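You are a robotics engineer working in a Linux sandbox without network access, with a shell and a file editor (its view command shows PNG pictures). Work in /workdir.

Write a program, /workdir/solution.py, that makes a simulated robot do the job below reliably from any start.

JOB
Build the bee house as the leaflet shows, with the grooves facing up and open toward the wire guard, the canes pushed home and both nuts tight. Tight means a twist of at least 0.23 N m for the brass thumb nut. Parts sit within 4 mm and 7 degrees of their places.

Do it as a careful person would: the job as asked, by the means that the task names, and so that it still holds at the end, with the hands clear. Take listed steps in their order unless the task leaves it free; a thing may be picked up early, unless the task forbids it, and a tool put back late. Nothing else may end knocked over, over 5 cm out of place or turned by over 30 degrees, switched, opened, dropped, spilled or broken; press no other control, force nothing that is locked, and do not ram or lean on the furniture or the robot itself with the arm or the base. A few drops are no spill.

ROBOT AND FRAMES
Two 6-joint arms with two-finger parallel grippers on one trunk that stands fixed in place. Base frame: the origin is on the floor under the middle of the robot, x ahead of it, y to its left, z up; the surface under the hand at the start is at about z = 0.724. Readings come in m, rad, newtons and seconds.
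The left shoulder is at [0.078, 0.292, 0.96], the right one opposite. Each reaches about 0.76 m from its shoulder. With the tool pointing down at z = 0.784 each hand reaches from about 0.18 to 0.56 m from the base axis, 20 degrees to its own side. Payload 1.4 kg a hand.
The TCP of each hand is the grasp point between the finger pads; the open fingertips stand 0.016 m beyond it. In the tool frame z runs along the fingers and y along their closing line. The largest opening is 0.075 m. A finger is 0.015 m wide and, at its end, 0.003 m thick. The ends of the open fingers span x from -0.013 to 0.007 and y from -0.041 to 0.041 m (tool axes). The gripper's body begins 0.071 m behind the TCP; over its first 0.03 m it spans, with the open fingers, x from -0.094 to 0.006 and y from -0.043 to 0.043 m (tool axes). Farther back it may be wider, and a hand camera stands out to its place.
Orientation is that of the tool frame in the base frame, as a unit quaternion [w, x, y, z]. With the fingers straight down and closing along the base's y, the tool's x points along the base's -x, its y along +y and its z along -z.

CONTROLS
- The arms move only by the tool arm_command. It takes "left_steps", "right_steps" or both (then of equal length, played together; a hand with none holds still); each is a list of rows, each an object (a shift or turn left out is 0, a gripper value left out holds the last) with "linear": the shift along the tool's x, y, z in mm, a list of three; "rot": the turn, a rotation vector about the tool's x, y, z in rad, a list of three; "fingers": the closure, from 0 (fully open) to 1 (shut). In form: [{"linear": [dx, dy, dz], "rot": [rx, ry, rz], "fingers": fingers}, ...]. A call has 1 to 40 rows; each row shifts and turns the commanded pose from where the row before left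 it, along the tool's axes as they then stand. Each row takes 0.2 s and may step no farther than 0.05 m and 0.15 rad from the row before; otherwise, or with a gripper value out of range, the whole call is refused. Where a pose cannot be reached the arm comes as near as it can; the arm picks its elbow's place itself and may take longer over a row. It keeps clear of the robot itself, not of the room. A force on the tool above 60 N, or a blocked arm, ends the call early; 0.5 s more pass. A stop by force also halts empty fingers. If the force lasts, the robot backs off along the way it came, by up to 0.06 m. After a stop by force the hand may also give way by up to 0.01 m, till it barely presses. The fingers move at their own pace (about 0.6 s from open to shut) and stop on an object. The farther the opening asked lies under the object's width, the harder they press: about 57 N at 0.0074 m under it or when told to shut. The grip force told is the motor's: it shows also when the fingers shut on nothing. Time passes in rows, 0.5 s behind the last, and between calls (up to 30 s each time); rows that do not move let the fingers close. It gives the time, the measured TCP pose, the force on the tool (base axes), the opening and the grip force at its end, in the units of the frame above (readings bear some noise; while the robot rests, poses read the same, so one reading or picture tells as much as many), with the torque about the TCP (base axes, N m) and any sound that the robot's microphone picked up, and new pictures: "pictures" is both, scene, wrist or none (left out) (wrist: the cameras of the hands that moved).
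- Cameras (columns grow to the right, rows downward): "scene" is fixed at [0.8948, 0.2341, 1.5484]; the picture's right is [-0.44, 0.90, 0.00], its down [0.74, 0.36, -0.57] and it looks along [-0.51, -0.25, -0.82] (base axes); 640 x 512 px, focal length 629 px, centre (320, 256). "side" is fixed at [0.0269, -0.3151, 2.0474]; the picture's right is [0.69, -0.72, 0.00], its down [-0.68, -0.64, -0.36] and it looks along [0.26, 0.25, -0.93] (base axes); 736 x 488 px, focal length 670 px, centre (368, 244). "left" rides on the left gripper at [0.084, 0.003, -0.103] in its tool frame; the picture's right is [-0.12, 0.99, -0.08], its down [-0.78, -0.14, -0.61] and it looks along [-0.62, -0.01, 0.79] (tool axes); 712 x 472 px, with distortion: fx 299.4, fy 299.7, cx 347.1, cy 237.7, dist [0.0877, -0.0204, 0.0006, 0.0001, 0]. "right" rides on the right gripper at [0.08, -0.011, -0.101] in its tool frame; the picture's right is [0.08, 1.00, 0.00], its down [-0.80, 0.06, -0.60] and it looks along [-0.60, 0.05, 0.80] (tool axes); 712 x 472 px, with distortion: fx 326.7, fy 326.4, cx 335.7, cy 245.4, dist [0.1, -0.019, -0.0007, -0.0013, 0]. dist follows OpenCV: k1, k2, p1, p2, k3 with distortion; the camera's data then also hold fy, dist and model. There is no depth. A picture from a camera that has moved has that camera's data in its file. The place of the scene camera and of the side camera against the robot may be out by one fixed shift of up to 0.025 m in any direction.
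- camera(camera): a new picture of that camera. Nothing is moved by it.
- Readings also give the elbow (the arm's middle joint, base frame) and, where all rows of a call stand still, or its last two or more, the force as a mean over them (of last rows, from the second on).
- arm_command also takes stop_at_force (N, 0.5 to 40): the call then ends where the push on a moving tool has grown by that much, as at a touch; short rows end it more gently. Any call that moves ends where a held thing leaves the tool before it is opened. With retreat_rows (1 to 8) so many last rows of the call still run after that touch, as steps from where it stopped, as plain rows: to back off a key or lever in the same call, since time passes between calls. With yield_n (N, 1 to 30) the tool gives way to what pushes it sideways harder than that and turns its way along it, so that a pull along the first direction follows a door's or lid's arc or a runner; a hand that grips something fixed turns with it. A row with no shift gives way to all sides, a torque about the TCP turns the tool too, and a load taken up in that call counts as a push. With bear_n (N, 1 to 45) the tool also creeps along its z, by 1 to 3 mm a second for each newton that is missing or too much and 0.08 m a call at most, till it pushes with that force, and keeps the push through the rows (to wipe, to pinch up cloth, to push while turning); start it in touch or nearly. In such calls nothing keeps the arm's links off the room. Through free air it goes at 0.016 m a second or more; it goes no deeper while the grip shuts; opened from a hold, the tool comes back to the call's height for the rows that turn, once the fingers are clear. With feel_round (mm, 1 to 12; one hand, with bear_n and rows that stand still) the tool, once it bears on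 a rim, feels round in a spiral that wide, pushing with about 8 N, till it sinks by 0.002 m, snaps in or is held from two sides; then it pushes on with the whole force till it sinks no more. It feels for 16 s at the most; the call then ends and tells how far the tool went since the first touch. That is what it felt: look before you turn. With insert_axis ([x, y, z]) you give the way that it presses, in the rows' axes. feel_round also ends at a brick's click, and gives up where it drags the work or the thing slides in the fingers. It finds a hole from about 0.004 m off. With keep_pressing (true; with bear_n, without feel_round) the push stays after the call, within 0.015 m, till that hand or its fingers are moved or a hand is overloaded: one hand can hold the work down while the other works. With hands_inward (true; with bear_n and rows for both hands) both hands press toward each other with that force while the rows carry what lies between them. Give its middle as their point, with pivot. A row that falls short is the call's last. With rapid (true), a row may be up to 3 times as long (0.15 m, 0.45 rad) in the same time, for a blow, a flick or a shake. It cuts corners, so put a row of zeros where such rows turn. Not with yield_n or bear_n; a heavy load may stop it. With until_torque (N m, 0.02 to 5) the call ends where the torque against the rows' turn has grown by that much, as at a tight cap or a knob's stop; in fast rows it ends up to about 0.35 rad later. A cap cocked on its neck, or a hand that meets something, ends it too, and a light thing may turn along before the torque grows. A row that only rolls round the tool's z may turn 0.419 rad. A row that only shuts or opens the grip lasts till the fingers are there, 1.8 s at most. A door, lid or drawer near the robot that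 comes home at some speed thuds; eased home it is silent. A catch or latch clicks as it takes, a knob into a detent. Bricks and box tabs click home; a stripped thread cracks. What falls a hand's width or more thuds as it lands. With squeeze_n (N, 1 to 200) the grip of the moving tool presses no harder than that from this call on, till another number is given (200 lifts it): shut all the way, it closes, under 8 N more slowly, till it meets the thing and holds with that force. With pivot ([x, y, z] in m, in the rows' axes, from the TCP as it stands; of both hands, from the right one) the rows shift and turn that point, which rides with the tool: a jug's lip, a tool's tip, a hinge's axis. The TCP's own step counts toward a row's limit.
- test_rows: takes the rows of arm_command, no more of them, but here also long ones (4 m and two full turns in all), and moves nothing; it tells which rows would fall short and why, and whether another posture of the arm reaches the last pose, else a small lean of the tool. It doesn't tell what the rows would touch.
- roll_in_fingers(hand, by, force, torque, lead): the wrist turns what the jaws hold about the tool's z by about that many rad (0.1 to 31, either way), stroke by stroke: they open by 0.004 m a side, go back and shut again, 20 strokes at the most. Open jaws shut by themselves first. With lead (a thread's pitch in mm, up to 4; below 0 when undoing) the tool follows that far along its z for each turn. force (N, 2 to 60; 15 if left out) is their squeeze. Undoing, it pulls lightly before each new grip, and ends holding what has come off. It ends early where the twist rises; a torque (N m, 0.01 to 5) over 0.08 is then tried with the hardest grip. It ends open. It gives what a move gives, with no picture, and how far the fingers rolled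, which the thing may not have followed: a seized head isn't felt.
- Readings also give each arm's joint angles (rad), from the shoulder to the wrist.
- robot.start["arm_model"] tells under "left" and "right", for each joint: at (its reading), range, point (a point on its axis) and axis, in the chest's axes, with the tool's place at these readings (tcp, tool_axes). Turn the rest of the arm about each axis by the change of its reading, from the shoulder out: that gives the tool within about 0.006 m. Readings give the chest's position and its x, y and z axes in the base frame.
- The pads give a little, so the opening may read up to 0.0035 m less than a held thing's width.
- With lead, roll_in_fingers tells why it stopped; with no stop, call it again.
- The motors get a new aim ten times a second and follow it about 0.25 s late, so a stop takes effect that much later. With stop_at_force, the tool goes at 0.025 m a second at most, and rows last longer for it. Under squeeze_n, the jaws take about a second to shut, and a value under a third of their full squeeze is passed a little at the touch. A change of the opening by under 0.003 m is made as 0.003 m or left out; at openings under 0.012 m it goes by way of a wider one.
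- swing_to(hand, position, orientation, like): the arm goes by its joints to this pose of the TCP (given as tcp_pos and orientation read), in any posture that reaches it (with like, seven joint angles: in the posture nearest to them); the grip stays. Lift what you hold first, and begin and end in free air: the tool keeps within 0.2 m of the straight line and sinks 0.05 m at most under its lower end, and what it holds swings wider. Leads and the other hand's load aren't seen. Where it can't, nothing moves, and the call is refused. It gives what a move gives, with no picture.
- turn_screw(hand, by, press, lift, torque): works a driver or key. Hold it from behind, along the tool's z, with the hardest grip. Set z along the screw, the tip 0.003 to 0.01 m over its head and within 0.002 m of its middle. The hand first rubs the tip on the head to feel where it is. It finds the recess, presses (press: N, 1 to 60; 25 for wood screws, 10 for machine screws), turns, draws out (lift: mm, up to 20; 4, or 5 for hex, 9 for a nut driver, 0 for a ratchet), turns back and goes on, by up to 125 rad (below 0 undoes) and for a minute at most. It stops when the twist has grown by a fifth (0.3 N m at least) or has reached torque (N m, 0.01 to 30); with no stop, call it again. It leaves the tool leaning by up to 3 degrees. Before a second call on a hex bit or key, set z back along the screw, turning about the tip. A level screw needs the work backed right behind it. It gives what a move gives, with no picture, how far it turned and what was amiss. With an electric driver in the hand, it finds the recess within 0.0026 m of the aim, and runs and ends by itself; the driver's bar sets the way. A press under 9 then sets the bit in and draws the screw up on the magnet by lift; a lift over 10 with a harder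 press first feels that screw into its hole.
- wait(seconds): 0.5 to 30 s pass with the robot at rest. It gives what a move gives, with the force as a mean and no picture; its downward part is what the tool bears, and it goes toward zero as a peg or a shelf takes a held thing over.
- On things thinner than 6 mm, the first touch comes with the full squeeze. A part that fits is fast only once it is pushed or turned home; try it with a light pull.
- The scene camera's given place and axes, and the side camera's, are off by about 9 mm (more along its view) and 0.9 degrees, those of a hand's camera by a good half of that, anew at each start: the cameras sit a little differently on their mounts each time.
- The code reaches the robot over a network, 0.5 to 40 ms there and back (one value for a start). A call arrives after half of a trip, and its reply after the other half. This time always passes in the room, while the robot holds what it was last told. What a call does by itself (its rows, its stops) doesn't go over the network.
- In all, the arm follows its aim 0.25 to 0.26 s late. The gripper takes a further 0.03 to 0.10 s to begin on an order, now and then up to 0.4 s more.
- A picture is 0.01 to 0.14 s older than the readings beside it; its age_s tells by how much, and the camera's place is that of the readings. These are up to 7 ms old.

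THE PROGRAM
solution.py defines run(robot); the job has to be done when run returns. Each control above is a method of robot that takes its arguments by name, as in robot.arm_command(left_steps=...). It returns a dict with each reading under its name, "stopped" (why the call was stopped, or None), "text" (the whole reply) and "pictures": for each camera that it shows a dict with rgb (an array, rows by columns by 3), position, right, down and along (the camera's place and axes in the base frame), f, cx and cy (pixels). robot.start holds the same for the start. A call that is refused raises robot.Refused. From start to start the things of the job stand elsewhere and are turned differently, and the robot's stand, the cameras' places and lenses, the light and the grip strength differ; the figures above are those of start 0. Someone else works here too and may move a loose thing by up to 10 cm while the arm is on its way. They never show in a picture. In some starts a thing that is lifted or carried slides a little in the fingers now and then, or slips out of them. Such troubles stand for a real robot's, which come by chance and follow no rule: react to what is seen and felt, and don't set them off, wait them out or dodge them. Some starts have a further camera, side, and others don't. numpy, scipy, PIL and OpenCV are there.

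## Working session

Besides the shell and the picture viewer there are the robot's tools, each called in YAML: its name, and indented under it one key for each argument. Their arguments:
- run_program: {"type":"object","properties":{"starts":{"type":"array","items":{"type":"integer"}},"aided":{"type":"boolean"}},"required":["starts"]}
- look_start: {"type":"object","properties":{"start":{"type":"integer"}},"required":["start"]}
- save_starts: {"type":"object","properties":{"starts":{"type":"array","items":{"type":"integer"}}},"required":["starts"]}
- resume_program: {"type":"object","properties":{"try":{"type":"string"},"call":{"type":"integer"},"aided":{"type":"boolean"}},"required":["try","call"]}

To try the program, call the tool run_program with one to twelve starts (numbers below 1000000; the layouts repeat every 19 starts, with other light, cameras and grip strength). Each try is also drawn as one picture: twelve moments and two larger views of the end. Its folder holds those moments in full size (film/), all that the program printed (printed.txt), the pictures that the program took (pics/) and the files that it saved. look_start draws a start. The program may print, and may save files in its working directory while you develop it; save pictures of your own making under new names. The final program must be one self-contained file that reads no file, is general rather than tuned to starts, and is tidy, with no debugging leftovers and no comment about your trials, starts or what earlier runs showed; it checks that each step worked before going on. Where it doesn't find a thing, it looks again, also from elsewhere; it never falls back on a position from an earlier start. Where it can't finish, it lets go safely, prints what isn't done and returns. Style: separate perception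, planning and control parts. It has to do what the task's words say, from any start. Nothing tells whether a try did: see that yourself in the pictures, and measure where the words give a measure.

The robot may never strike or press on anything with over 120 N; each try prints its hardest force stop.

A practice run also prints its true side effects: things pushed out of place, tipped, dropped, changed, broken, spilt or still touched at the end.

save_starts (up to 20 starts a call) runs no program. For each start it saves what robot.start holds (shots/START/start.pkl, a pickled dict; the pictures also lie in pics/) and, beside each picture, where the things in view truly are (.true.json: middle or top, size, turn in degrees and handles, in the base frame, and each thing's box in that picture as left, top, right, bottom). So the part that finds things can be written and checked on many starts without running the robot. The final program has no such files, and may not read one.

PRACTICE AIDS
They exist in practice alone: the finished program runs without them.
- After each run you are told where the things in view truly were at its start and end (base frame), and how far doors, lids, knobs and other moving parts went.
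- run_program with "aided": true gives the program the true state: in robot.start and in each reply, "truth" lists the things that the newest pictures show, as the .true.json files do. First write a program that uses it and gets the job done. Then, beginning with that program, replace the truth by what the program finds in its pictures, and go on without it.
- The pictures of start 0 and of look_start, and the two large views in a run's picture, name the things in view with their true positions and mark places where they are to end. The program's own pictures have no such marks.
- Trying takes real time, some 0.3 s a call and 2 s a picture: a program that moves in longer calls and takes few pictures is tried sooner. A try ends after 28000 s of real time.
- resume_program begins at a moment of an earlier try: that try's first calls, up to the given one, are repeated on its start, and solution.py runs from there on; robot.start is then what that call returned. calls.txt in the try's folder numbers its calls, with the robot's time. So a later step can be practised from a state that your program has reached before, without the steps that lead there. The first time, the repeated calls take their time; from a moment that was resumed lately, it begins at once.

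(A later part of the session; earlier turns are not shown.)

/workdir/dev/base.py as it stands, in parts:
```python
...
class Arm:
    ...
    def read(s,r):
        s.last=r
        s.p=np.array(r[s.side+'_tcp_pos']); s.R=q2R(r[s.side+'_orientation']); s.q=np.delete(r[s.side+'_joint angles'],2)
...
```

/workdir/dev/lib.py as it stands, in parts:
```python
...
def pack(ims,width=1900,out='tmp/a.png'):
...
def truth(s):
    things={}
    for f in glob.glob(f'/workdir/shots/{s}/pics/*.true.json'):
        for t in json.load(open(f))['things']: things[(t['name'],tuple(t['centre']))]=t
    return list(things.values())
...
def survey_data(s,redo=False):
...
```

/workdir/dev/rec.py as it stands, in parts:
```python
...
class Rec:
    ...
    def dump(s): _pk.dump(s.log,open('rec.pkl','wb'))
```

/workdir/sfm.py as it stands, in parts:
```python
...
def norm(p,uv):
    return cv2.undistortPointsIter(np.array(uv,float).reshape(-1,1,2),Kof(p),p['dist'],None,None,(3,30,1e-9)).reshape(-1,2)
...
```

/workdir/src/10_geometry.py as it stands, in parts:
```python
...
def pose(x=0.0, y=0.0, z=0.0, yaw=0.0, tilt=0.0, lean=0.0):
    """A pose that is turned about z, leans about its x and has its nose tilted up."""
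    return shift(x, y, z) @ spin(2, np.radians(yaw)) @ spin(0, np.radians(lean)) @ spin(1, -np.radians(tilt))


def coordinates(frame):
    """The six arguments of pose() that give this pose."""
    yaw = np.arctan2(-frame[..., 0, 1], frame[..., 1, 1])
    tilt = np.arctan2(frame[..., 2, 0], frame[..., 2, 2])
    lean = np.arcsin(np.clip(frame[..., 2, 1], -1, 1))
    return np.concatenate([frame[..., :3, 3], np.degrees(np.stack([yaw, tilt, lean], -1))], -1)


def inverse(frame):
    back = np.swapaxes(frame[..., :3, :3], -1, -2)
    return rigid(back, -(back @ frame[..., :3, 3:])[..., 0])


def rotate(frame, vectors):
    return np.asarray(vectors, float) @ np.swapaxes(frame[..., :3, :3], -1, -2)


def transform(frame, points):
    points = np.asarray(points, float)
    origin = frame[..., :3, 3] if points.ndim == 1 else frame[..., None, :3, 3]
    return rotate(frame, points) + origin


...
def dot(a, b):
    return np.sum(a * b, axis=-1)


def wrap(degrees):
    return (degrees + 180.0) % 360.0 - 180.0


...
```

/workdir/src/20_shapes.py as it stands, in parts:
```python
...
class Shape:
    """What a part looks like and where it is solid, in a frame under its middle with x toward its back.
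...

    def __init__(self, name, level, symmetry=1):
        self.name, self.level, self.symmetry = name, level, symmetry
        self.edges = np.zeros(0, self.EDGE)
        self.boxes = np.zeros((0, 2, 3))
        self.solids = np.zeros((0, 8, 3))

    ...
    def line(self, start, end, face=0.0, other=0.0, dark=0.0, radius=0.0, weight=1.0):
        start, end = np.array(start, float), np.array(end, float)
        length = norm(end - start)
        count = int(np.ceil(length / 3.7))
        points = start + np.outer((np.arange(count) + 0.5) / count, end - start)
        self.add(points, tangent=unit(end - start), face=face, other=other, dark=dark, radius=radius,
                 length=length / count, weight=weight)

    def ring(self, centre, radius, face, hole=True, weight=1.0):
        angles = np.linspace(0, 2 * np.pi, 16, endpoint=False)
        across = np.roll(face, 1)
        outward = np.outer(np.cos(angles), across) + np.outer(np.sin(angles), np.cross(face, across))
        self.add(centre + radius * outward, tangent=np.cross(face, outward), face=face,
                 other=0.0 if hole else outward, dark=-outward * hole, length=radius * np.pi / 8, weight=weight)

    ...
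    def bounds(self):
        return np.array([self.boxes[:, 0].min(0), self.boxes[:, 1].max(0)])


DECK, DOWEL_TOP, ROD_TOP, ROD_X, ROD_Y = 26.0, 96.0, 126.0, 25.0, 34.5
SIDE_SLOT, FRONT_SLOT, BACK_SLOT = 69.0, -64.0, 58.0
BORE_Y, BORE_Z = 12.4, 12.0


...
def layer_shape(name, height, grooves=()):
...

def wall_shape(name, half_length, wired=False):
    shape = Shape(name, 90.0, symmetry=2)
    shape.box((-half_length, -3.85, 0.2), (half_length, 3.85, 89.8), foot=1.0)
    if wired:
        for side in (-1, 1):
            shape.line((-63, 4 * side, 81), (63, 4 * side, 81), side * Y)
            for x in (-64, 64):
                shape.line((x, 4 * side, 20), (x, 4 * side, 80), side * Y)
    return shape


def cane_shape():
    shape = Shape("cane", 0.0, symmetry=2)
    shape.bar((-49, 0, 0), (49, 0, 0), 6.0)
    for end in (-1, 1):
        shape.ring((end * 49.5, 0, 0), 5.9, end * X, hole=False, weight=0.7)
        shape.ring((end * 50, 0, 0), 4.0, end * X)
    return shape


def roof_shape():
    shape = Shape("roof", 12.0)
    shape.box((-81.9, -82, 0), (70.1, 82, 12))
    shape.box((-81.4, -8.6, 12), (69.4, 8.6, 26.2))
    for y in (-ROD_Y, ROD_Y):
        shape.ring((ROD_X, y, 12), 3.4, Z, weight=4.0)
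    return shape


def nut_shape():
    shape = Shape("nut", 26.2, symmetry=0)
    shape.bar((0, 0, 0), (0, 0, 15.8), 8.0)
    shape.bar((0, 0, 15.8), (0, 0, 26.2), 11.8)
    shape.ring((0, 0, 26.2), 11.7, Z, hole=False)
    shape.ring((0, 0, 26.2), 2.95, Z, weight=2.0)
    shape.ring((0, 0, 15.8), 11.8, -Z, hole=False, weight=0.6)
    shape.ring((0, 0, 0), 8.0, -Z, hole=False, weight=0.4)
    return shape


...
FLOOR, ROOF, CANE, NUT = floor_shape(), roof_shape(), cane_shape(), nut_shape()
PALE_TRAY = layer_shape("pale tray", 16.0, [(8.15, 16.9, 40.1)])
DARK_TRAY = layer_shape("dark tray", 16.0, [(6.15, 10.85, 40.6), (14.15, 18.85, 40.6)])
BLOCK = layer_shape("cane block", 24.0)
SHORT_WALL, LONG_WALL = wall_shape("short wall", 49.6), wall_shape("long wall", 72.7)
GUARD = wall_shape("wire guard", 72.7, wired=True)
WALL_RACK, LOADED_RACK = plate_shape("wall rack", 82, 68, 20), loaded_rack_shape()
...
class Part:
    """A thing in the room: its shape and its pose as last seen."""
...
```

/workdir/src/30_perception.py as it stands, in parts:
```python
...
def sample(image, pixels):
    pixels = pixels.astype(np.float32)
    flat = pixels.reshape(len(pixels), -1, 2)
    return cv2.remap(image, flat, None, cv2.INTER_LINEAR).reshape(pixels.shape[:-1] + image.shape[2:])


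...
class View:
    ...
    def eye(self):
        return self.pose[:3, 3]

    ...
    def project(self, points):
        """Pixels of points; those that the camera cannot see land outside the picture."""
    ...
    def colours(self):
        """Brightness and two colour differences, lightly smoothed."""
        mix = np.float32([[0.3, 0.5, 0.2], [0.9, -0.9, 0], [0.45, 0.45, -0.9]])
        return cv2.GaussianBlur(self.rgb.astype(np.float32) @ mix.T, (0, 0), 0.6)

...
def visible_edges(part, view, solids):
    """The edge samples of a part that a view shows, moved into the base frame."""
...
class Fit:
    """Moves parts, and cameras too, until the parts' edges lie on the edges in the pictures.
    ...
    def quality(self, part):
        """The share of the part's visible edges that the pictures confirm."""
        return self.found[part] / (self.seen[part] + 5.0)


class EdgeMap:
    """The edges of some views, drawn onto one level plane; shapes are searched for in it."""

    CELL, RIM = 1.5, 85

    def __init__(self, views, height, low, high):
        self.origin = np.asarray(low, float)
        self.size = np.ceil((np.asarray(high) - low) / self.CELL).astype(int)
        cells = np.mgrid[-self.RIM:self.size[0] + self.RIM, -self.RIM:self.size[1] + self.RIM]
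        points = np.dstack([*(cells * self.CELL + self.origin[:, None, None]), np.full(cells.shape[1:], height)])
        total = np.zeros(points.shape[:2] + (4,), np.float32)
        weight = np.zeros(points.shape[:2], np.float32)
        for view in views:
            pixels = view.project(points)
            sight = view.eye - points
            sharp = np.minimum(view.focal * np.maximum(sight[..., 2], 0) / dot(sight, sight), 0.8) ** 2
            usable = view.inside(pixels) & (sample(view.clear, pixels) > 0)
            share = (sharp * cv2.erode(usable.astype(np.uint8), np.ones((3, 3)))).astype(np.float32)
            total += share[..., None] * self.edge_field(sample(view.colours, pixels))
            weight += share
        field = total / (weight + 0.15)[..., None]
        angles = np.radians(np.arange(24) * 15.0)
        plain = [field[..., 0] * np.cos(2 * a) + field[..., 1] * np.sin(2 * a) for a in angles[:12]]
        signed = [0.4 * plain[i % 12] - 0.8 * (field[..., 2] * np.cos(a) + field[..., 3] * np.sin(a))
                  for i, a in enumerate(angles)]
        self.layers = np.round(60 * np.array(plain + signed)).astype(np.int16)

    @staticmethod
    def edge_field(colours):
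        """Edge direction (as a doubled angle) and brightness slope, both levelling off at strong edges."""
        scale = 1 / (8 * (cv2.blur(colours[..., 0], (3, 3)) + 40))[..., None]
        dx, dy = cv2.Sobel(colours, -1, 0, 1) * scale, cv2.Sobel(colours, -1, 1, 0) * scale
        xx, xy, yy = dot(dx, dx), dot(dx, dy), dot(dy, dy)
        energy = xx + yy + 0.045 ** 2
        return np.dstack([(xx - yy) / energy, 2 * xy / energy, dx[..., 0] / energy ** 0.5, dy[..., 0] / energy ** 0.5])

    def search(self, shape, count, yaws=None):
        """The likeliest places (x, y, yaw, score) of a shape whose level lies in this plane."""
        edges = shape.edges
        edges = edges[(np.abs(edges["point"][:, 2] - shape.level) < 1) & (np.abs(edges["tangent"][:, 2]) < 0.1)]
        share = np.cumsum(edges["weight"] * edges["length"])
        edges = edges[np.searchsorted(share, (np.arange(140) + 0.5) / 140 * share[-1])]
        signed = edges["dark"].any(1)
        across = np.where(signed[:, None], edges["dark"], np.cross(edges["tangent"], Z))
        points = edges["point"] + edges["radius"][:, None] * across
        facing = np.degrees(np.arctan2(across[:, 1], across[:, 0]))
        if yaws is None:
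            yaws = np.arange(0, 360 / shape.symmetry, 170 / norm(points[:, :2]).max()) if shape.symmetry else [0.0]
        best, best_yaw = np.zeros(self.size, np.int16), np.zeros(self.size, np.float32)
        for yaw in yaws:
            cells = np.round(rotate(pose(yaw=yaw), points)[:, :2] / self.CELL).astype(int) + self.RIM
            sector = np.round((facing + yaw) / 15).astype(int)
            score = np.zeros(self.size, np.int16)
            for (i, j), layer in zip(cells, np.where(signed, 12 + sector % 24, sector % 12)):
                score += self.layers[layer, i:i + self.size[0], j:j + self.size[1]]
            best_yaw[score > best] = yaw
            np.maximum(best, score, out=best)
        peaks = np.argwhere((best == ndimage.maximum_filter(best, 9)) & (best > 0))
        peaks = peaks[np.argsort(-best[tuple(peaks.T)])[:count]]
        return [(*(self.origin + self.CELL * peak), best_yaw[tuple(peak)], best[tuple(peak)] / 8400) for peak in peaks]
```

View /workdir/tmp/a.png

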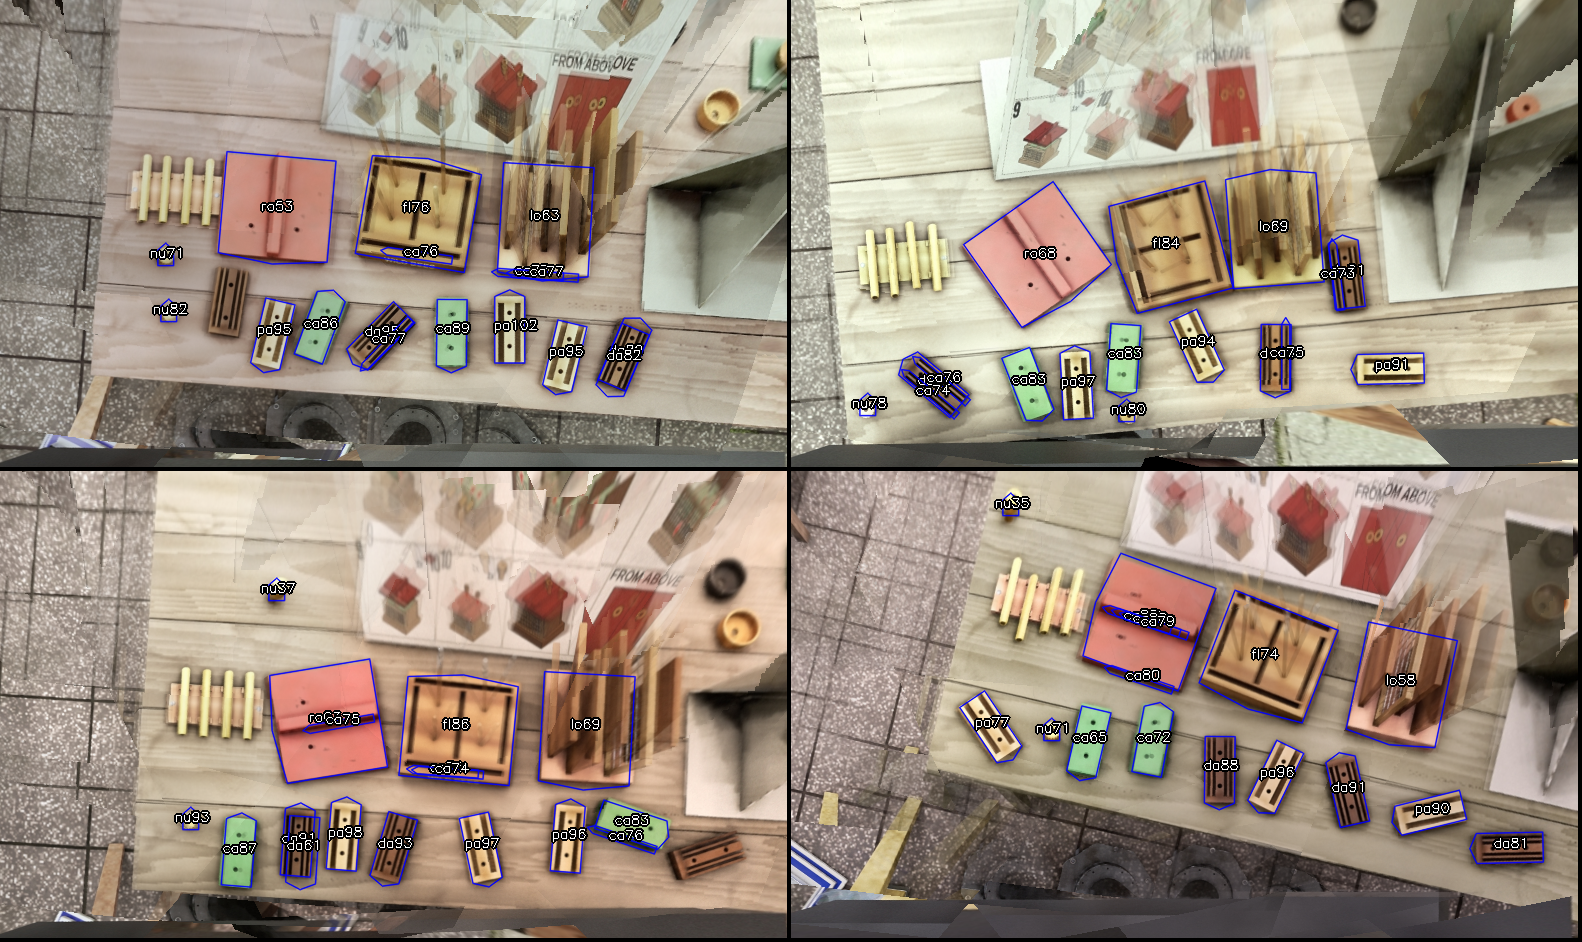

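```bash
cd /workdir && python3 - <<'E'
s=open('src/30_perception.py').read()
i=s.index('class EdgeMap')
s=s[:i]+'''class EdgeMap:
    """The edges and colours of some views, drawn onto one level plane; shapes are searched for in it."""

    CELL, RIM = 1.5, 85

    def __init__(self, views, height, low, high):
        self.origin = np.asarray(low, float)
        self.size = np.ceil((np.asarray(high) - low) / self.CELL).astype(int)
        xs, ys = (np.float32(start + self.CELL * np.arange(-self.RIM, count + self.RIM))
                  for start, count in zip(self.origin, self.size))
        plane = np.array([[0, self.CELL, xs[0]], [self.CELL, 0, ys[0]], [0, 0, height], [0, 0, 1]])
        total = np.zeros((len(xs), len(ys), 6), np.float32)
        weight = np.full(total.shape[:2], 0.1, np.float32)
        for view in views:
            pixels, _ = cv2.initUndistortRectifyMap(view.matrix, view.distortion, np.eye(3),
                                                    np.linalg.inv(inverse(view.pose)[:3] @ plane),
                                                    weight.shape[::-1], cv2.CV_32FC2)
            (x, y, z), (a, b, c) = view.eye.tolist(), view.pose[:3, 2].tolist()
            square = (xs[:, None] - x) ** 2 + (ys - y) ** 2 + float(height - z) ** 2
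            depth = a * (xs[:, None] - x) + b * (ys - y) + c * float(height - z)
            usable = (3.5 * depth * np.abs(depth) > square) * sample(view.clear, pixels)
            share = np.clip(float(view.focal * (z - height)) / square, 0, 0.8) ** 2 * cv2.erode(usable, np.ones((5, 5)))
            total += share[..., None] * self.describe(sample(view.colours, pixels))
            weight += share
        field = total / weight[..., None]
        angles = np.radians(np.arange(24, dtype=np.float32) * 15)
        plain = [field[..., 0] * np.cos(2 * a) + field[..., 1] * np.sin(2 * a) for a in angles[:12]]
        signed = [0.4 * plain[i % 12] - 0.8 * (field[..., 2] * np.cos(a) + field[..., 3] * np.sin(a))
                  for i, a in enumerate(angles)]
        self.layers = [np.round(60 * layer).astype(np.int16) for layer in plain + signed]
        self.hues = field[..., 4:] - cv2.blur(field[..., 4:], (150, 150))

    @staticmethod
    def describe(colours):
        """Edge direction (as a doubled angle) and brightness slope, both levelling off at strong edges, and hue."""
        scale = 1 / (cv2.blur(colours[..., 0], (3, 3)) + 40)[..., None]
        dx, dy = (cv2.Sobel(colours, -1, *order, scale=0.125) * scale for order in ((0, 1), (1, 0)))
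        xx, xy, yy = (np.einsum("ijk,ijk->ij", a, b) for a, b in ((dx, dx), (dx, dy), (dy, dy)))
        energy = xx + yy + 0.045 ** 2
        return np.dstack([(xx - yy) / energy, 2 * xy / energy, dx[..., 0] / energy ** 0.5, dy[..., 0] / energy ** 0.5,
                          colours[..., 1:] * scale])

    def search(self, shape):
        """The places (x, y, yaw, score) of a shape whose level lies in this plane, the likeliest first."""
        edges = shape.edges
        edges = edges[(np.abs(edges["point"][:, 2] - shape.level) < 1) & (np.abs(edges["tangent"][:, 2]) < 0.1)]
        share = np.cumsum(edges["weight"] * edges["length"])
        edges = edges[np.searchsorted(share, (np.arange(140) + 0.5) / 140 * share[-1])]
        signed = edges["dark"].any(1)
        across = np.where(signed[:, None], edges["dark"], np.cross(edges["tangent"], Z))
        facing = np.degrees(np.arctan2(across[:, 1], across[:, 0]))
        points = np.concatenate([edges["point"] + edges["radius"][:, None] * across, 0.92 * edges["point"][::3]])
        tint = np.round(60 * np.clip(8 * self.hues @ np.float32(shape.hue), -1, 1)).astype(np.int16)
        yaws = np.arange(0, 360 / shape.symmetry, 170 / norm(points[:, :2]).max()) if shape.symmetry else [0.0]
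        best, best_yaw = np.zeros(self.size, np.int16), np.zeros(self.size, np.float32)
        for yaw in yaws:
            cells = np.round(rotate(pose(yaw=yaw), points)[:, :2] / self.CELL).astype(int) + self.RIM
            sector = np.round((facing + yaw) / 15).astype(int)
            layers = [self.layers[index] for index in np.where(signed, 12 + sector % 24, sector % 12)]
            score = np.zeros(self.size, np.int16)
            for (i, j), layer in itertools.zip_longest(cells, layers, fillvalue=tint):
                score += layer[i:i + self.size[0], j:j + self.size[1]]
            best_yaw[score > best] = yaw
            np.maximum(best, score, out=best)
        peaks = np.argwhere((best == ndimage.maximum_filter(best, 9)) & (best > 1700))
        peaks = peaks[np.argsort(-best[tuple(peaks.T)])]
        return [(*(self.origin + self.CELL * peak), best_yaw[tuple(peak)], best[tuple(peak)] / 8400) for peak in peaks]
'''
open('src/30_perception.py','w').write(s)
s=open('src/20_shapes.py').read()
s=s.replace('''    def __init__(self, name, level, symmetry=1):
        self.name, self.level, self.symmetry = name, level, symmetry
''','''    def __init__(self, name, level, symmetry=1, hue=(0, 0)):
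        self.name, self.level, self.symmetry, self.hue = name, level, symmetry, hue
''')
s=s.replace('Shape("cane", 0.0, symmetry=2)','Shape("cane", 0.0, symmetry=2, hue=(-1.0, 0.9))')
s=s.replace('Shape("roof", 12.0)','Shape("roof", 12.0, hue=(0.8, -0.3))')
s=s.replace('Shape("nut", 26.2, symmetry=0)','Shape("nut", 26.2, symmetry=0, hue=(0, 0.5))')
s=s.replace('''BLOCK = layer_shape("cane block", 24.0)
''','''BLOCK = block_shape()
''')
s=s.replace('''def wall_shape(''','''def block_shape():
    shape = layer_shape("cane block", 24.0)
    shape.hue = (-1.0, 0)
    for y in (-BORE_Y, BORE_Y):
        shape.ring((-49.9, y, BORE_Z), 6.3, -X, weight=2.0)
    return shape


def wall_shape(''')
s=s.replace('''        return np.array([self.boxes[:, 0].min(0), self.boxes[:, 1].max(0)])
''','''        return np.array([self.boxes[:, 0].min(0), self.boxes[:, 1].max(0)])

    @cached_property
    def half_turn(self):
        """The move that turns the shape round within its own outline."""
        return pose(self.bounds[:, 0].sum(), yaw=180)
''')
s+='''
    def covers(self, points, margin=0.0):
        """Which points lie within the part's outline, seen along its z."""
        local, (low, high) = transform(inverse(self.pose), points)[..., :2], self.shape.bounds[:, :2]
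        return ((local > low - margin) & (local < high + margin)).all(-1)
'''
open('src/20_shapes.py','w').write(s)
E
cat > tmp/s2.py <<'E'
exec(open('dev/lib.py').read())
NONE=np.zeros((0,8,3))
def best_views(part,V,n=5):
    def worth(v):
        e=visible_edges(part,v,NONE);return (e['length']*e['weight']/norm(e['point']-v.eye)**1.5).sum()
    return sorted(V,key=worth,reverse=True)[:n]
NAME={'floor':'bee house floor','pale tray':'pale nest tray','dark tray':'dark nest tray','cane block':'cane block','cane':'bamboo cane'}
out=[]
for s in map(int,sys.argv[2:]):
    H,V,table,*_=survey_data(s);T=truth(s);parts=[];t=time.time()
    for sh,n,z in ((FLOOR,1,0),(LOADED_RACK,1,0),(ROOF,1,0),(PALE_TRAY,3,0),(DARK_TRAY,3,0),(BLOCK,2,0),(CANE,4,12),(NUT,2,0)):
        E=EdgeMap(V,table+sh.level+z,(120,-600),(820,560));R=[];k=0
        for x,y,yaw,sc in E.search(sh):
            if any(p.covers([x,y,table],4) for p in parts+[r[0] for r in R[:n]]): continue
            P=[Part(sh,pose(x,y,table+z,yaw)@m) for m in ([np.eye(4),sh.half_turn] if sh.symmetry==1 else [np.eye(4)])]
            vs=best_views(P[0],V);Q=[Fit([p],vs,parts,{p:(3,3,1.5,.3,.3,3)},(3,2,1,.5)).quality(p) for p in P]
            p=P[int(np.argmax(Q))];err=None
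            if sh.name in NAME:
                c=transform(p.pose,sh.bounds.mean(0));tt=min([a for a in T if a['name']==NAME[sh.name]],key=lambda a:norm(np.array(a['centre'])*1000-c))
                err=np.r_[c-np.array(tt['centre'])*1000,wrap((coordinates(p.pose)[3]-tt['yaw']-90)*sh.symmetry)/sh.symmetry]
            R.append((p,));out.append((s,sh.name,k<n,sc,Q,err,coordinates(p.pose)-[0,0,table+z,0,0,0]));k+=1
            if k>=n+2: break
        parts+=[r[0] for r in R[:n]]
    print(s,round(time.time()-t),end='; ')
pickle.dump(out,open(sys.argv[1],'wb'))
E
cat > tmp/s3.py <<'E'
exec(open('dev/lib.py').read())
O=sum([pickle.load(open(f'tmp/o{i}.pkl','rb')) for i in (0,1)],[])
for nm in dict.fromkeys(o[1] for o in O):
    A=[o for o in O if o[1]==nm and o[2]];B=[o for o in O if o[1]==nm and not o[2]]
    print(nm,len(A),'score',np.sort([o[3] for o in A])[:3],'false',np.sort([o[3] for o in B])[-3:],'Q',np.sort([max(o[4]) for o in A])[[0,1,2,len(A)//2]],'false',np.sort([max(o[4]) for o in B])[-3:],'dQ',np.sort([np.ptp(o[4]) for o in A])[:3],'z',np.percentile([o[6][2] for o in A],[0,50,100]).round(1))
    if A[0][5] is not None:
        print('   err rms',np.sqrt(np.mean([o[5]**2 for o in A if abs(o[5]).max()<15],0)))
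        for o in A:
            if abs(o[5]).max()>10: print('   BAD',o[0],round(o[3],2),np.array(o[4]),o[5],o[6][:2])
E
export OMP_NUM_THREADS=1 OPENBLAS_NUM_THREADS=1; ./py tmp/s2.py tmp/o0.pkl 0 1 2 3 4 5 6 7 8 9 & ./py tmp/s2.py tmp/o1.pkl 10 11 12 13 14 15 16 17 18; wait; echo; ./py tmp/s3.py
```

```text
10 17; 11 18; 12 18; 13 17; 14 16; 15 17; 16 18; 17 18; 18 18; 0 17; 1 18; 2 17; 3 17; 4 16; 5 16; 6 18; 7 18; 8 18; 9 17; 
floor 19 score [0.63 0.72 0.74] false [0.29 0.29 0.32] Q [0.81 0.82 0.83 0.88] false [0.29 0.3  0.3 ] dQ [0.16 0.17 0.17] z [-4.3 -2.4 -0.9]
   err rms [8.14 6.15 3.24 0.9 ]
   BAD 0 0.77 [0.91 0.69] [-17.77  -6.82  -3.23  -1.21] [484.68 -66.59]
   BAD 2 0.63 [0.61 0.81] [-12.27  -1.53  -7.03   0.05] [506.08   7.84]
   BAD 3 0.89 [0.86 0.66] [-8.87 10.31  1.12  1.55] [462.05 -41.33]
   BAD 4 0.75 [0.9  0.72] [11.41 -3.31 -3.   -0.4 ] [ 522.39 -155.11]
   BAD 7 0.81 [0.82 0.61] [-7.07 11.9  -2.63  1.47] [447.65  12.71]
   BAD 9 0.87 [0.87 0.66] [-11.     2.24  -1.77   0.65] [ 415.36 -128.25]
   BAD 10 0.86 [0.67 0.89] [-11.62   1.64  -3.6    0.46] [396.28 -38.27]
   BAD 11 0.92 [0.9  0.69] [-12.28   1.26   0.48   0.53] [ 428.56 -111.83]
   BAD 15 0.9 [0.9  0.74] [ -2.22 -12.46  -2.25  -1.33] [ 473.42 -128.57]
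   BAD 16 0.91 [0.89 0.68] [-11.08  -3.34  -0.76  -0.51] [410.85 -91.87]
loaded wall rack 19 score [0.53 0.59 0.59] false [0.35 0.36 0.36] Q [0.7  0.73 0.75 0.8 ] false [0.29 0.3  0.3 ] dQ [0. 0. 0.] z [-3.5 -2.1 -1.1]
roof 19 score [0.62 0.73 0.73] false [0.42 0.46 0.46] Q [0.65 0.76 0.8  0.86] false [0.3  0.3  0.33] dQ [0.08 0.13 0.14] z [-5.4 -2.6 -1.2]
pale tray 57 score [0.78 0.82 0.84] false [0.72 0.74 0.74] Q [0.73 0.75 0.78 0.86] false [0.55 0.55 0.59] dQ [0.05 0.05 0.05] z [-3.9  0.1  2.5]
   err rms [8.96 3.78 1.85 0.84]
   BAD 0 1.03 [0.89 0.82] [-21.11  -4.51  -0.15  -0.95] [ 305.8  -203.52]
   BAD 0 0.96 [0.93 0.86] [-22.08  -4.06   0.04  -0.92] [ 266.86 -286.09]
   BAD 0 0.96 [0.85 0.78] [-15.49  -4.75  -0.97  -0.45] [300.44 151.21]
   BAD 2 0.97 [0.84 0.78] [-13.75  -0.87  -2.48   0.42] [ 332.21 -227.88]
   BAD 2 0.97 [0.86 0.78] [-13.33  -1.18  -2.65  -0.35] [ 335.61 -128.17]
   BAD 2 0.96 [0.84 0.77] [-13.05  -1.78  -3.06   0.44] [304.87  64.2 ]
   BAD 3 0.99 [0.87 0.8 ] [-10.99   5.89   2.98   1.07] [278.98  22.91]
   BAD 3 0.98 [0.81 0.73] [-12.89   6.11   2.59   1.19] [259.08 139.15]
   BAD 4 0.97 [0.9  0.82] [10.25 -2.97 -0.47 -0.67] [ 342.19 -166.96]
   BAD 4 0.78 [0.9  0.82] [11.98 -2.83 -3.14 -0.21] [418.93 261.15]
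   BAD 7 0.99 [0.87 0.8 ] [-11.37   4.64  -0.55   1.82] [248.55 172.59]
   BAD 7 0.98 [0.89 0.81] [-17.17   5.36  -2.5    1.6 ] [248.81 360.36]
   BAD 9 1.0 [0.88 0.8 ] [-12.93   1.34   0.6    0.23] [252.01  45.33]
   BAD 9 0.99 [0.87 0.8 ] [-11.29   1.01   0.95   0.3 ] [ 235.63 -160.01]
   BAD 9 0.98 [0.83 0.75] [-10.61   0.73   1.02   0.34] [ 248.38 -291.33]
   BAD 10 0.98 [0.86 0.79] [-11.43   1.13  -0.99  -0.06] [ 250.49 -234.88]
   BAD 10 0.96 [0.86 0.78] [-11.22   0.34  -2.12   0.96] [ 307.72 -329.7 ]
   BAD 10 0.82 [0.73 0.67] [-13.     1.03   0.71   0.39] [192.87  87.04]
   BAD 11 1.0 [0.92 0.86] [-12.44   1.14   1.02   0.06] [337.52 198.14]
   BAD 11 0.97 [0.87 0.79] [-11.85   1.38   2.34   0.17] [ 231.1  -390.59]
   BAD 11 0.95 [0.88 0.81] [-12.26   1.33   2.21  -0.42] [ 234.72 -255.65]
   BAD 12 0.93 [0.94 0.87] [12.33 -4.4  -3.46 -0.57] [433.27 365.6 ]
   BAD 13 0.91 [0.92 0.83] [-13.22   1.2   -4.63   1.06] [277.75 368.23]
   BAD 16 0.99 [0.87 0.8 ] [-12.75  -1.8    1.39  -0.33] [ 287.21 -167.79]
   BAD 16 0.93 [0.89 0.83] [-15.62  -1.02   1.2   -0.77] [ 209.32 -429.97]
   BAD 16 0.87 [0.75 0.7 ] [-10.65  -1.04   2.71  -0.87] [258.28 -10.03]
   BAD 18 1.04 [0.84 0.76] [-10.08  -2.14  -0.12  -0.39] [ 353.86 -229.17]
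dark tray 57 score [0.4  0.64 0.75] false [0.48 0.58 0.58] Q [0.43 0.68 0.71 0.88] false [0.43 0.44 0.48] dQ [0.02 0.05 0.05] z [-2.2  0.1  3.2]
   err rms [8.87 3.76 1.73 0.87]
   BAD 0 0.96 [0.9  0.83] [-17.91  -4.6   -0.07  -1.49] [297.02 -10.63]
   BAD 0 0.91 [0.91 0.83] [-23.47  -4.8    0.13  -0.27] [ 269.45 -376.79]
   BAD 0 0.78 [0.83 0.77] [-14.39  -4.86  -2.07  -1.21] [348.57 218.11]
   BAD 2 0.94 [0.89 0.81] [-11.87  -1.68  -4.21  -0.08] [324.04 237.35]
   BAD 2 0.88 [0.87 0.81] [-12.53  -1.28  -4.36  -0.79] [298.43 344.72]
   BAD 2 0.84 [0.82 0.75] [-14.42  -1.22  -2.95  -0.34] [ 366.52 -302.26]
   BAD 3 0.9 [0.88 0.82] [-14.79   6.82   1.99   1.31] [307.19 240.81]
   BAD 4 0.88 [0.89 0.84] [10.07 -2.61 -0.45 -0.35] [353.01 -82.62]
   BAD 4 0.85 [0.81 0.75] [10.11 -2.8   1.07  0.27] [ 235.11 -516.79]
   BAD 7 0.84 [0.83 0.76] [-13.95   4.4   -1.88   1.63] [242.98 259.38]
   BAD 9 0.94 [0.9  0.82] [-12.76   1.54   0.7    0.15] [236.16 -30.46]
   BAD 9 0.93 [0.89 0.81] [-13.73   1.22   1.21   0.54] [242.18 114.21]
   BAD 10 0.89 [0.82 0.75] [-13.71   0.68  -2.77  -0.59] [245.27 244.72]
   BAD 10 0.89 [0.71 0.64] [-13.28   0.69  -0.44   0.27] [246.58 164.68]
   BAD 11 0.95 [0.94 0.85] [-12.07   1.77   1.22   0.29] [ 276.89 -149.21]
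   BAD 11 0.93 [0.89 0.82] [-12.12   1.58   1.6    0.37] [249.83 113.61]
   BAD 11 0.4 [0.4  0.43] [-33.71 -23.29   1.11   0.19] [ 255.28 -174.27]
   BAD 14 0.99 [0.94 0.86] [-10.51  -3.63  -0.47  -0.17] [ 252.47 -348.61]
   BAD 15 0.75 [0.8  0.74] [-10.2   -4.46   2.16  -0.73] [ 191.77 -496.43]
   BAD 16 0.98 [0.86 0.77] [-14.68  -0.17   1.85  -0.74] [ 220.26 -300.13]
   BAD 16 0.77 [0.8  0.74] [-12.4    0.06   3.34  -1.11] [ 198.57 -125.94]
   BAD 18 0.97 [0.88 0.8 ] [-11.18  -2.46  -0.15  -0.41] [ 315.8  -337.47]
cane block 38 score [1.   1.01 1.06] false [0.51 0.52 0.53] Q [0.62 0.64 0.77 0.89] false [0.34 0.39 0.43] dQ [0. 0. 0.] z [-3.5 -0.2  2. ]
   err rms [9.43 4.07 1.78 0.89]
   BAD 0 1.24 [0.92 0.92] [-19.53  -4.42  -0.08 179.37] [ 301.34 -116.43]
   BAD 0 1.21 [0.82 0.9 ] [-15.82  -4.25  -0.65 179.1 ] [309.06  80.75]
   BAD 1 1.12 [0.83 0.81] [  -4.74    2.52   -1.9  -179.86] [332.25 -37.46]
   BAD 1 1.12 [0.82 0.77] [  -4.98    2.97   -2.45 -179.07] [323.98  82.  ]
   BAD 2 1.18 [0.81 0.81] [-13.66  -1.55  -2.4   -0.19] [307.23 -28.53]
   BAD 2 1.08 [0.83 0.77] [-12.82  -1.73  -4.48 179.96] [357.04 147.23]
   BAD 3 1.2 [0.89 0.89] [-18.56   6.96   2.67   0.72] [263.39 395.01]
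   BAD 3 1.19 [0.81 0.82] [  -7.99    4.5     3.02 -178.36] [232.98 -77.44]
   BAD 4 1.06 [0.77 0.87] [11.5  -3.23 -1.71 -0.19] [395.41  18.79]
   BAD 4 1.0 [0.87 0.76] [12.01 -2.86 -1.87 -0.15] [395.9  114.12]
   BAD 5 1.18 [0.9 0.9] [  -1.24    0.05   -0.81 -179.31] [263.68  62.06]
   BAD 6 1.01 [0.79 0.86] [-2.63 11.1  -4.26  0.57] [629.34 362.1 ]
   BAD 7 1.24 [0.92 0.92] [  -1.81    7.5    -0.63 -178.11] [ 281.13 -216.53]
   BAD 8 1.23 [0.93 0.85] [  2.92  -0.25   0.34 179.56] [345.79  47.75]
   BAD 9 1.22 [0.83 0.83] [-13.64   1.77   1.69   0.62] [228.24 202.77]
   BAD 9 1.19 [0.78 0.86] [  -9.5     1.44    0.89 -179.59] [ 269.44 -385.65]
   BAD 10 1.25 [0.81 0.81] [-12.1    0.51  -0.32   0.68] [ 252.78 -118.5 ]
   BAD 10 1.17 [0.81 0.8 ] [-11.75   0.55   0.28 179.92] [229.1  -17.46]
   BAD 11 1.27 [0.81 0.92] [-12.05   1.38   0.79  -0.3 ] [302.89  43.38]
   BAD 11 1.26 [0.88 0.92] [-12.5    1.05   1.52  -0.53] [244.42 -36.95]
   BAD 12 1.22 [0.7  0.92] [10.87 -3.51 -2.19 -1.2 ] [380.76 221.46]
   BAD 13 1.13 [0.89 0.9 ] [  -9.28    1.79   -2.72 -179.22] [269.63  66.78]
   BAD 13 1.1 [0.81 0.83] [-10.47   1.79  -3.35   0.96] [293.49 187.71]
   BAD 14 1.22 [0.87 0.89] [ -7.84  -4.84  -0.75 179.18] [288.1  -66.84]
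   BAD 15 1.21 [0.83 0.9 ] [  4.7   -9.08  -1.   178.51] [303.69 181.89]
   BAD 17 1.2 [0.92 0.82] [ -8.98  -1.45   1.89 179.31] [ 226.91 -303.46]
   BAD 18 1.26 [0.79 0.9 ] [ -6.71  -2.81  -0.66 179.02] [355.23  -2.81]
   BAD 18 1.12 [0.87 0.62] [-12.73  -2.28   0.08  -0.95] [ 329.23 -452.3 ]
cane 76 score [0.64 0.65 0.65] false [0.89 0.9  0.92] Q [0.26 0.32 0.36 0.8 ] false [0.78 0.81 0.85] dQ [0. 0. 0.] z [-6.7 -2.5  0.2]
   err rms [9.38 6.15 3.79 0.9 ]
   BAD 0 0.95 [0.79] [-14.32  -8.19  -4.03  -1.39] [513.68 247.81]
   BAD 0 0.93 [0.71] [-13.37  -7.62  -4.32  -1.38] [518.63 313.38]
   BAD 0 0.91 [0.74] [-13.81  -8.29  -4.16  -1.38] [516.19 279.71]
   BAD 0 0.85 [0.56] [-17.72  -7.43  -3.43  -1.63] [516.28 343.57]
   BAD 1 0.79 [0.32] [-363.79 -594.95   -2.14   57.88] [ 247.21 -327.95]
   BAD 2 0.81 [0.68] [-12.59  -0.71  -6.92   0.45] [486.41 334.29]
   BAD 2 0.78 [0.6] [-13.12  -0.82  -4.82   0.5 ] [482.88 366.18]
   BAD 2 0.78 [0.62] [-13.42  -1.92  -3.9    0.07] [479.58 399.08]
   BAD 2 0.75 [0.58] [ -61.52 -115.13   -7.12   87.61] [437.48 219.87]
   BAD 3 1.16 [0.82] [-16.29   9.87   1.19   1.74] [444.71 277.87]
   BAD 3 1.12 [0.8] [-17.61  10.77   1.03   0.91] [455.39 325.77]
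   BAD 3 1.05 [0.79] [-18.58  10.48   1.02   0.91] [455.42 359.48]
   BAD 3 0.98 [0.73] [-18.92  11.02   0.55   0.75] [456.08 390.02]
   BAD 4 0.86 [0.79] [11.59 -3.34 -3.91 -0.37] [599.59 204.66]
   BAD 4 0.83 [0.64] [15.97 -4.43 -4.16  0.07] [612.97 134.57]
   BAD 4 0.83 [0.67] [16.65 -4.94 -4.2  -0.44] [615.65 166.06]
   BAD 4 0.72 [0.46] [  69.66 -137.29   -0.43  -89.07] [666.66   1.71]
   BAD 6 0.94 [0.36] [107.19   2.06  -0.59  86.77] [597.19 361.06]
   BAD 7 1.1 [0.77] [-19.27   9.68  -3.76   1.35] [403.73 412.68]
   BAD 7 1.1 [0.84] [-20.     9.87  -4.99   1.31] [400.   442.87]
   BAD 7 1.08 [0.82] [-18.04   9.3   -3.18   1.45] [407.96 379.3 ]
   BAD 7 1.07 [0.82] [-16.73   9.76  -3.44   1.46] [412.27 347.76]
   BAD 8 0.88 [0.48] [-295.8  -504.61   -2.71   10.6 ] [ 290.2  -315.61]
   BAD 9 1.08 [0.87] [-15.32   3.    -1.29   0.7 ] [450.68 219.  ]
   BAD 9 1.06 [0.81] [-15.15   3.59  -1.37   0.74] [452.85 252.59]
   BAD 9 1.06 [0.86] [-15.08   3.13  -1.37   0.69] [448.92 187.13]
   BAD 9 0.97 [0.88] [-15.29   3.37  -1.49   0.73] [455.71 284.37]
   BAD 10 0.99 [0.85] [-13.72   1.48  -4.53  -0.28] [382.28 346.48]
   BAD 10 0.98 [0.88] [-14.17   1.65  -4.53  -0.4 ] [378.83 376.65]
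   BAD 10 0.97 [0.76] [-13.65   0.92  -4.53  -0.35] [386.35 312.92]
   BAD 10 0.92 [0.76] [-14.04   1.65  -4.14   0.74] [396.96 282.65]
   BAD 11 1.17 [0.83] [-12.79   1.49   1.22  -0.02] [466.21 262.49]
   BAD 11 1.16 [0.87] [-12.81   0.85   1.3   -0.02] [467.19 292.85]
   BAD 11 1.11 [0.85] [-13.07   0.93   1.28   0.01] [463.93 196.93]
   BAD 11 1.1 [0.86] [-12.97   0.85   1.27  -0.06] [465.03 228.85]
   BAD 12 1.15 [0.88] [12.05 -6.32 -3.65 -0.39] [562.05 310.68]
   BAD 12 1.13 [0.86] [12.42 -6.22 -4.27 -0.54] [594.42 371.78]
   BAD 12 1.12 [0.83] [11.79 -5.93 -4.12 -0.9 ] [591.79 340.07]
   BAD 12 1.05 [0.87] [13.13 -5.98 -4.02 -1.06] [590.13 404.02]
   BAD 13 0.72 [0.69] [-12.98   3.96  -6.8    0.7 ] [467.02 320.96]
   BAD 13 0.65 [0.26] [-17.41  -8.36  -0.84   0.48] [462.59 372.64]
   BAD 13 0.65 [0.37] [-285.33 -769.89   -0.52  -89.36] [ 195.67 -484.89]
   BAD 13 0.64 [0.39] [-12.25  -7.48  -2.5    0.87] [467.75 309.52]
   BAD 15 1.07 [0.86] [  5.07 -12.66  -2.66  -1.37] [487.07 219.34]
   BAD 15 1.06 [0.71] [  9.63 -13.39  -2.67  -1.08] [515.63 247.61]
   BAD 15 1.03 [0.73] [ 10.74 -13.76  -2.92  -1.46] [510.74 279.24]
   BAD 15 1.02 [0.85] [  4.76 -12.59  -2.62  -1.26] [494.76 184.41]
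   BAD 16 0.84 [0.45] [  55.77 -286.86   -0.03  -88.29] [483.77 -62.86]
   BAD 16 0.82 [0.58] [ 105.13 -422.16   -1.    -86.57] [ 533.13 -198.16]
   BAD 17 0.81 [0.49] [-114.27 -120.78   -1.08   87.36] [387.73 149.22]
nut 38 score [0.45 0.49 0.51] false [0.46 0.47 0.48] Q [0.54 0.56 0.61 0.77] false [0.25 0.25 0.26] dQ [0. 0. 0.] z [-6.  -1.2  2.1]
```

```bash
cd /workdir && cat > tmp/s4.py <<'E'
exec(open('dev/lib.py').read())
O=sum([pickle.load(open(f'tmp/o{i}.pkl','rb')) for i in (0,1)],[])
EE=[]
for s in range(19):
    A=[o for o in O if o[0]==s and o[2] and o[5] is not None and max(o[4])>.7 and abs(o[5][:3]).max()<26]
    P=np.array([o[6][:2] for o in A])-[400,0];E=np.array([o[5][:3] for o in A])
    M=np.c_[np.ones(len(P)),P/1000];c=np.linalg.lstsq(M,E,rcond=None)[0]
    e=pickle.load(open(f'tmp/cal{s}.pkl','rb'))[0];EE+=[e[0][0],e[1][0]]
    print(s,'off',c[0].round(0),'d/dx',c[1].round(0),'d/dy',c[2].round(0),'res',(E-M@c).std(0).round(1),'base',e[0][0][12:15].round(0))
EE=np.array(EE)*np.r_[[1000]*12,[1]*6,[1000]*3];print(EE.mean(0).round(1));print(EE.std(0).round(1))
E
./py tmp/s4.py
```

```text
0 off [-18.  -6.  -2.] d/dx [  0. -16. -15.] d/dy [15.  0. -1.] res [0.4 0.4 0.3] base [-1.  3.  0.]
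1 off [-4.  4. -3.] d/dx [  3.   9. -14.] d/dy [-8.  4. -1.] res [0.3 0.5 0.4] base [ 1.  0. -0.]
2 off [-13.  -1.  -5.] d/dx [  5.  -1. -21.] d/dy [ 3. -1. -4.] res [0.3 0.2 0.2] base [-0.  2. -0.]
3 off [-10.   9.   2.] d/dx [-2. 22. -9.] d/dy [-22.   2.  -1.] res [0.3 0.4 0.2] base [ 1.  2. -1.]
4 off [11. -3. -2.] d/dx [  2.  -2. -10.] d/dy [ 2.  0. -2.] res [0.5 0.2 0.3] base [ 0. -2. -1.]
5 off [ 0.  3. -2.] d/dx [  1.  17. -13.] d/dy [-16.   2.  -3.] res [0.2 0.3 0.2] base [ 2.  1. -1.]
6 off [ 3.  7. -1.] d/dx [ -1.  17. -11.] d/dy [-16.  -1.  -1.] res [0.4 0.2 0.2] base [ 1. -3. -1.]
7 off [-7. 10. -2.] d/dx [ -2.  32. -12.] d/dy [-28.  -2.  -4.] res [0.4 0.4 0.8] base [ 2. -0. -1.]
8 off [ 2. -1. -1.] d/dx [ -1. -12. -11.] d/dy [15. -2.  3.] res [0.3 0.2 0.4] base [-2. -0.  1.]
9 off [-13.   3.  -1.] d/dx [ -2.   8. -12.] d/dy [-8.  0. -1.] res [0.4 0.4 0.7] base [0. 1. 1.]
10 off [-12.   1.  -4.] d/dx [  1.   4. -22.] d/dy [-5.  0. -1.] res [0.3 0.3 0.6] base [ 0. -1.  1.]
11 off [-13.   1.   1.] d/dx [-2. -1. -2.] d/dy [-1. -0. -1.] res [0.2 0.2 0.4] base [ 1. -0.  1.]
12 off [ 8. -4. -2.] d/dx [ -0. -13.  -8.] d/dy [12.  1. -1.] res [0.3 0.2 0.2] base [-1.  1. -1.]
13 off [-7.  3. -4.] d/dx [  4.  15. -16.] d/dy [-15.  -0.  -5.] res [0.4 0.3 0.5] base [ 1.  4. -2.]
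14 off [-6. -6. -2.] d/dx [  1. -13. -15.] d/dy [14. -0.  0.] res [0.4 0.3 0.3] base [-1. -1.  1.]
15 off [  1. -11.  -1.] d/dx [  5. -23. -11.] d/dy [23. -1. -2.] res [1.2 0.5 0.4] base [-1.  1.  1.]
16 off [-10.  -3.  -0.] d/dx [  2. -15. -12.] d/dy [13.  0. -2.] res [0.3 0.3 1. ] base [-1.  3.  0.]
17 off [-7. -4. -2.] d/dx [ -1.  -8. -16.] d/dy [ 9. -2. -5.] res [0.3 0.4 0.4] base [-1.  2. -1.]
18 off [-7. -3. -1.] d/dx [ -1. -14. -12.] d/dy [14.  1. -1.] res [0.4 0.3 0.2] base [-2.  2.  1.]
[-0.9  3.3 -6.8 11.9 -2.9  1.3  0.   0.7  1.3 13.  21.4 -0.   0.  -0.   0.   1.6  0.2 -1.8  0.2 -1.2 -0.1]
[16.9  5.7  5.8 32.8 29.7 44.3  0.   0.3  0.1  1.7  2.4  0.   1.2  1.9  0.8  4.   2.8  4.5  4.   4.1  3.3]
```

```bash
cd /workdir && cat > tmp/s5.py <<'E'
exec(open('dev/lib.py').read())
O=sum([pickle.load(open(f'tmp/o{i}.pkl','rb')) for i in (0,1)],[]);ims=[]
for s in (0,2,10,11,4,5):
    _,_,table,pts,_,_=pickle.load(open(f'tmp/cal{s}.pkl','rb'));im=np.full((300,800,3),255,np.uint8)
    f=lambda x,z:(int(x-100),int(200-z*6))
    cv2.line(im,f(100,0),f(900,0),(200,200,200))
    for p in pts: cv2.circle(im,f(p[0],np.clip(p[2]-table,-99,99)),2,(0,0,0),-1)
    for o in O:
        if o[0]==s and o[2] and max(o[4])>.7: cv2.circle(im,f(o[6][0],o[6][2]),3,(0,0,255),-1)
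    ims.append(im)
pack(ims,1700)
E
rm -f tmp/a.png; ./py tmp/s5.py
```

```text
(no output)
```

View /workdir/tmp/a.png

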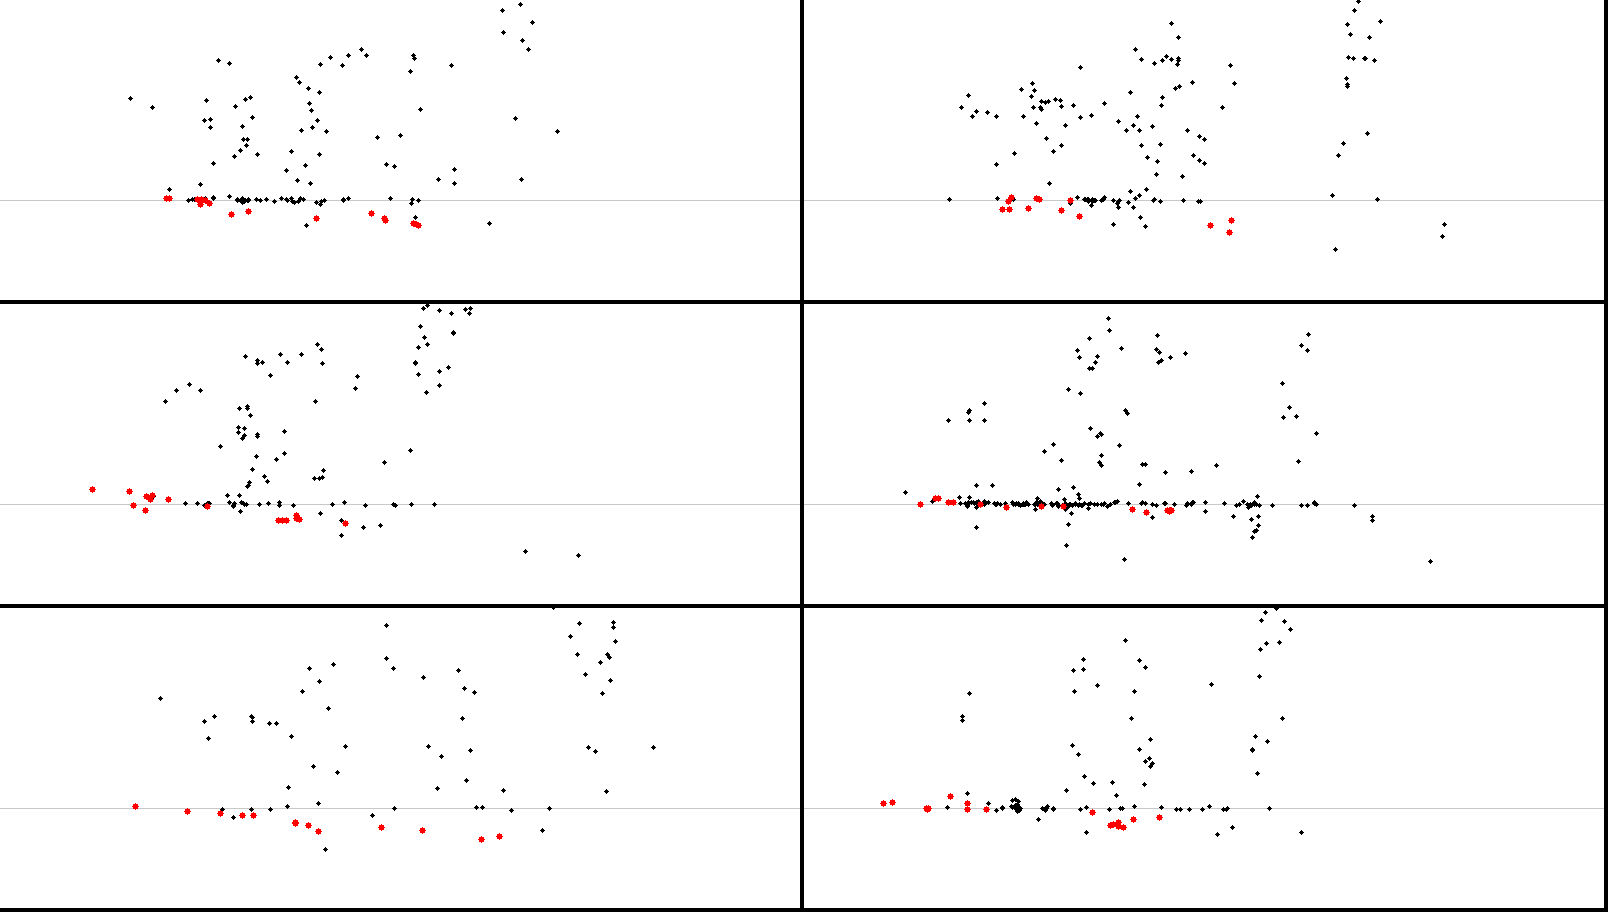

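```bash
cd /workdir && cat > tmp/b1.py <<'E'
exec(open('dev/lib.py').read())
O=sum([pickle.load(open(f'tmp/o{i}.pkl','rb')) for i in (0,1)],[]);ims=[]
for s in range(0,19):
    H,V,table,*_=survey_data(s)
    for o in O:
        if o[0]==s and o[2] and o[1]=='cane block':
            c=o[6]+[0,0,table,180*(abs(o[5][3])>90),0,0];T=pose(*c[:4]);col=[]
            for e in (-1,1):
                g=np.mgrid[28:-4:-.4,26:-26:-.4];P=transform(T,np.dstack([np.full(g.shape[1:],e*50),g[1],g[0]]))
                ctr=transform(T,[e*50,0,12]);n=rotate(T,e*X)
                w=[dot(n,v.eye-ctr)/dot(v.eye-ctr,v.eye-ctr)*v.focal*sample(v.clear,v.project(P)).min() for v in V];k=int(np.argmax(w))
                im=sample(V[k].rgb,V[k].project(P))[...,::-1].copy()
                if w[k]<.1: im[:]=0
                cv2.putText(im,f'{w[k]:.2f}',(0,10),0,.4,(0,0,255));col.append(im)
            ims.append(np.vstack(col))
pack(ims,1750)
E
rm -f tmp/a.png; ./py tmp/b1.py
```

```text
(no output)
```

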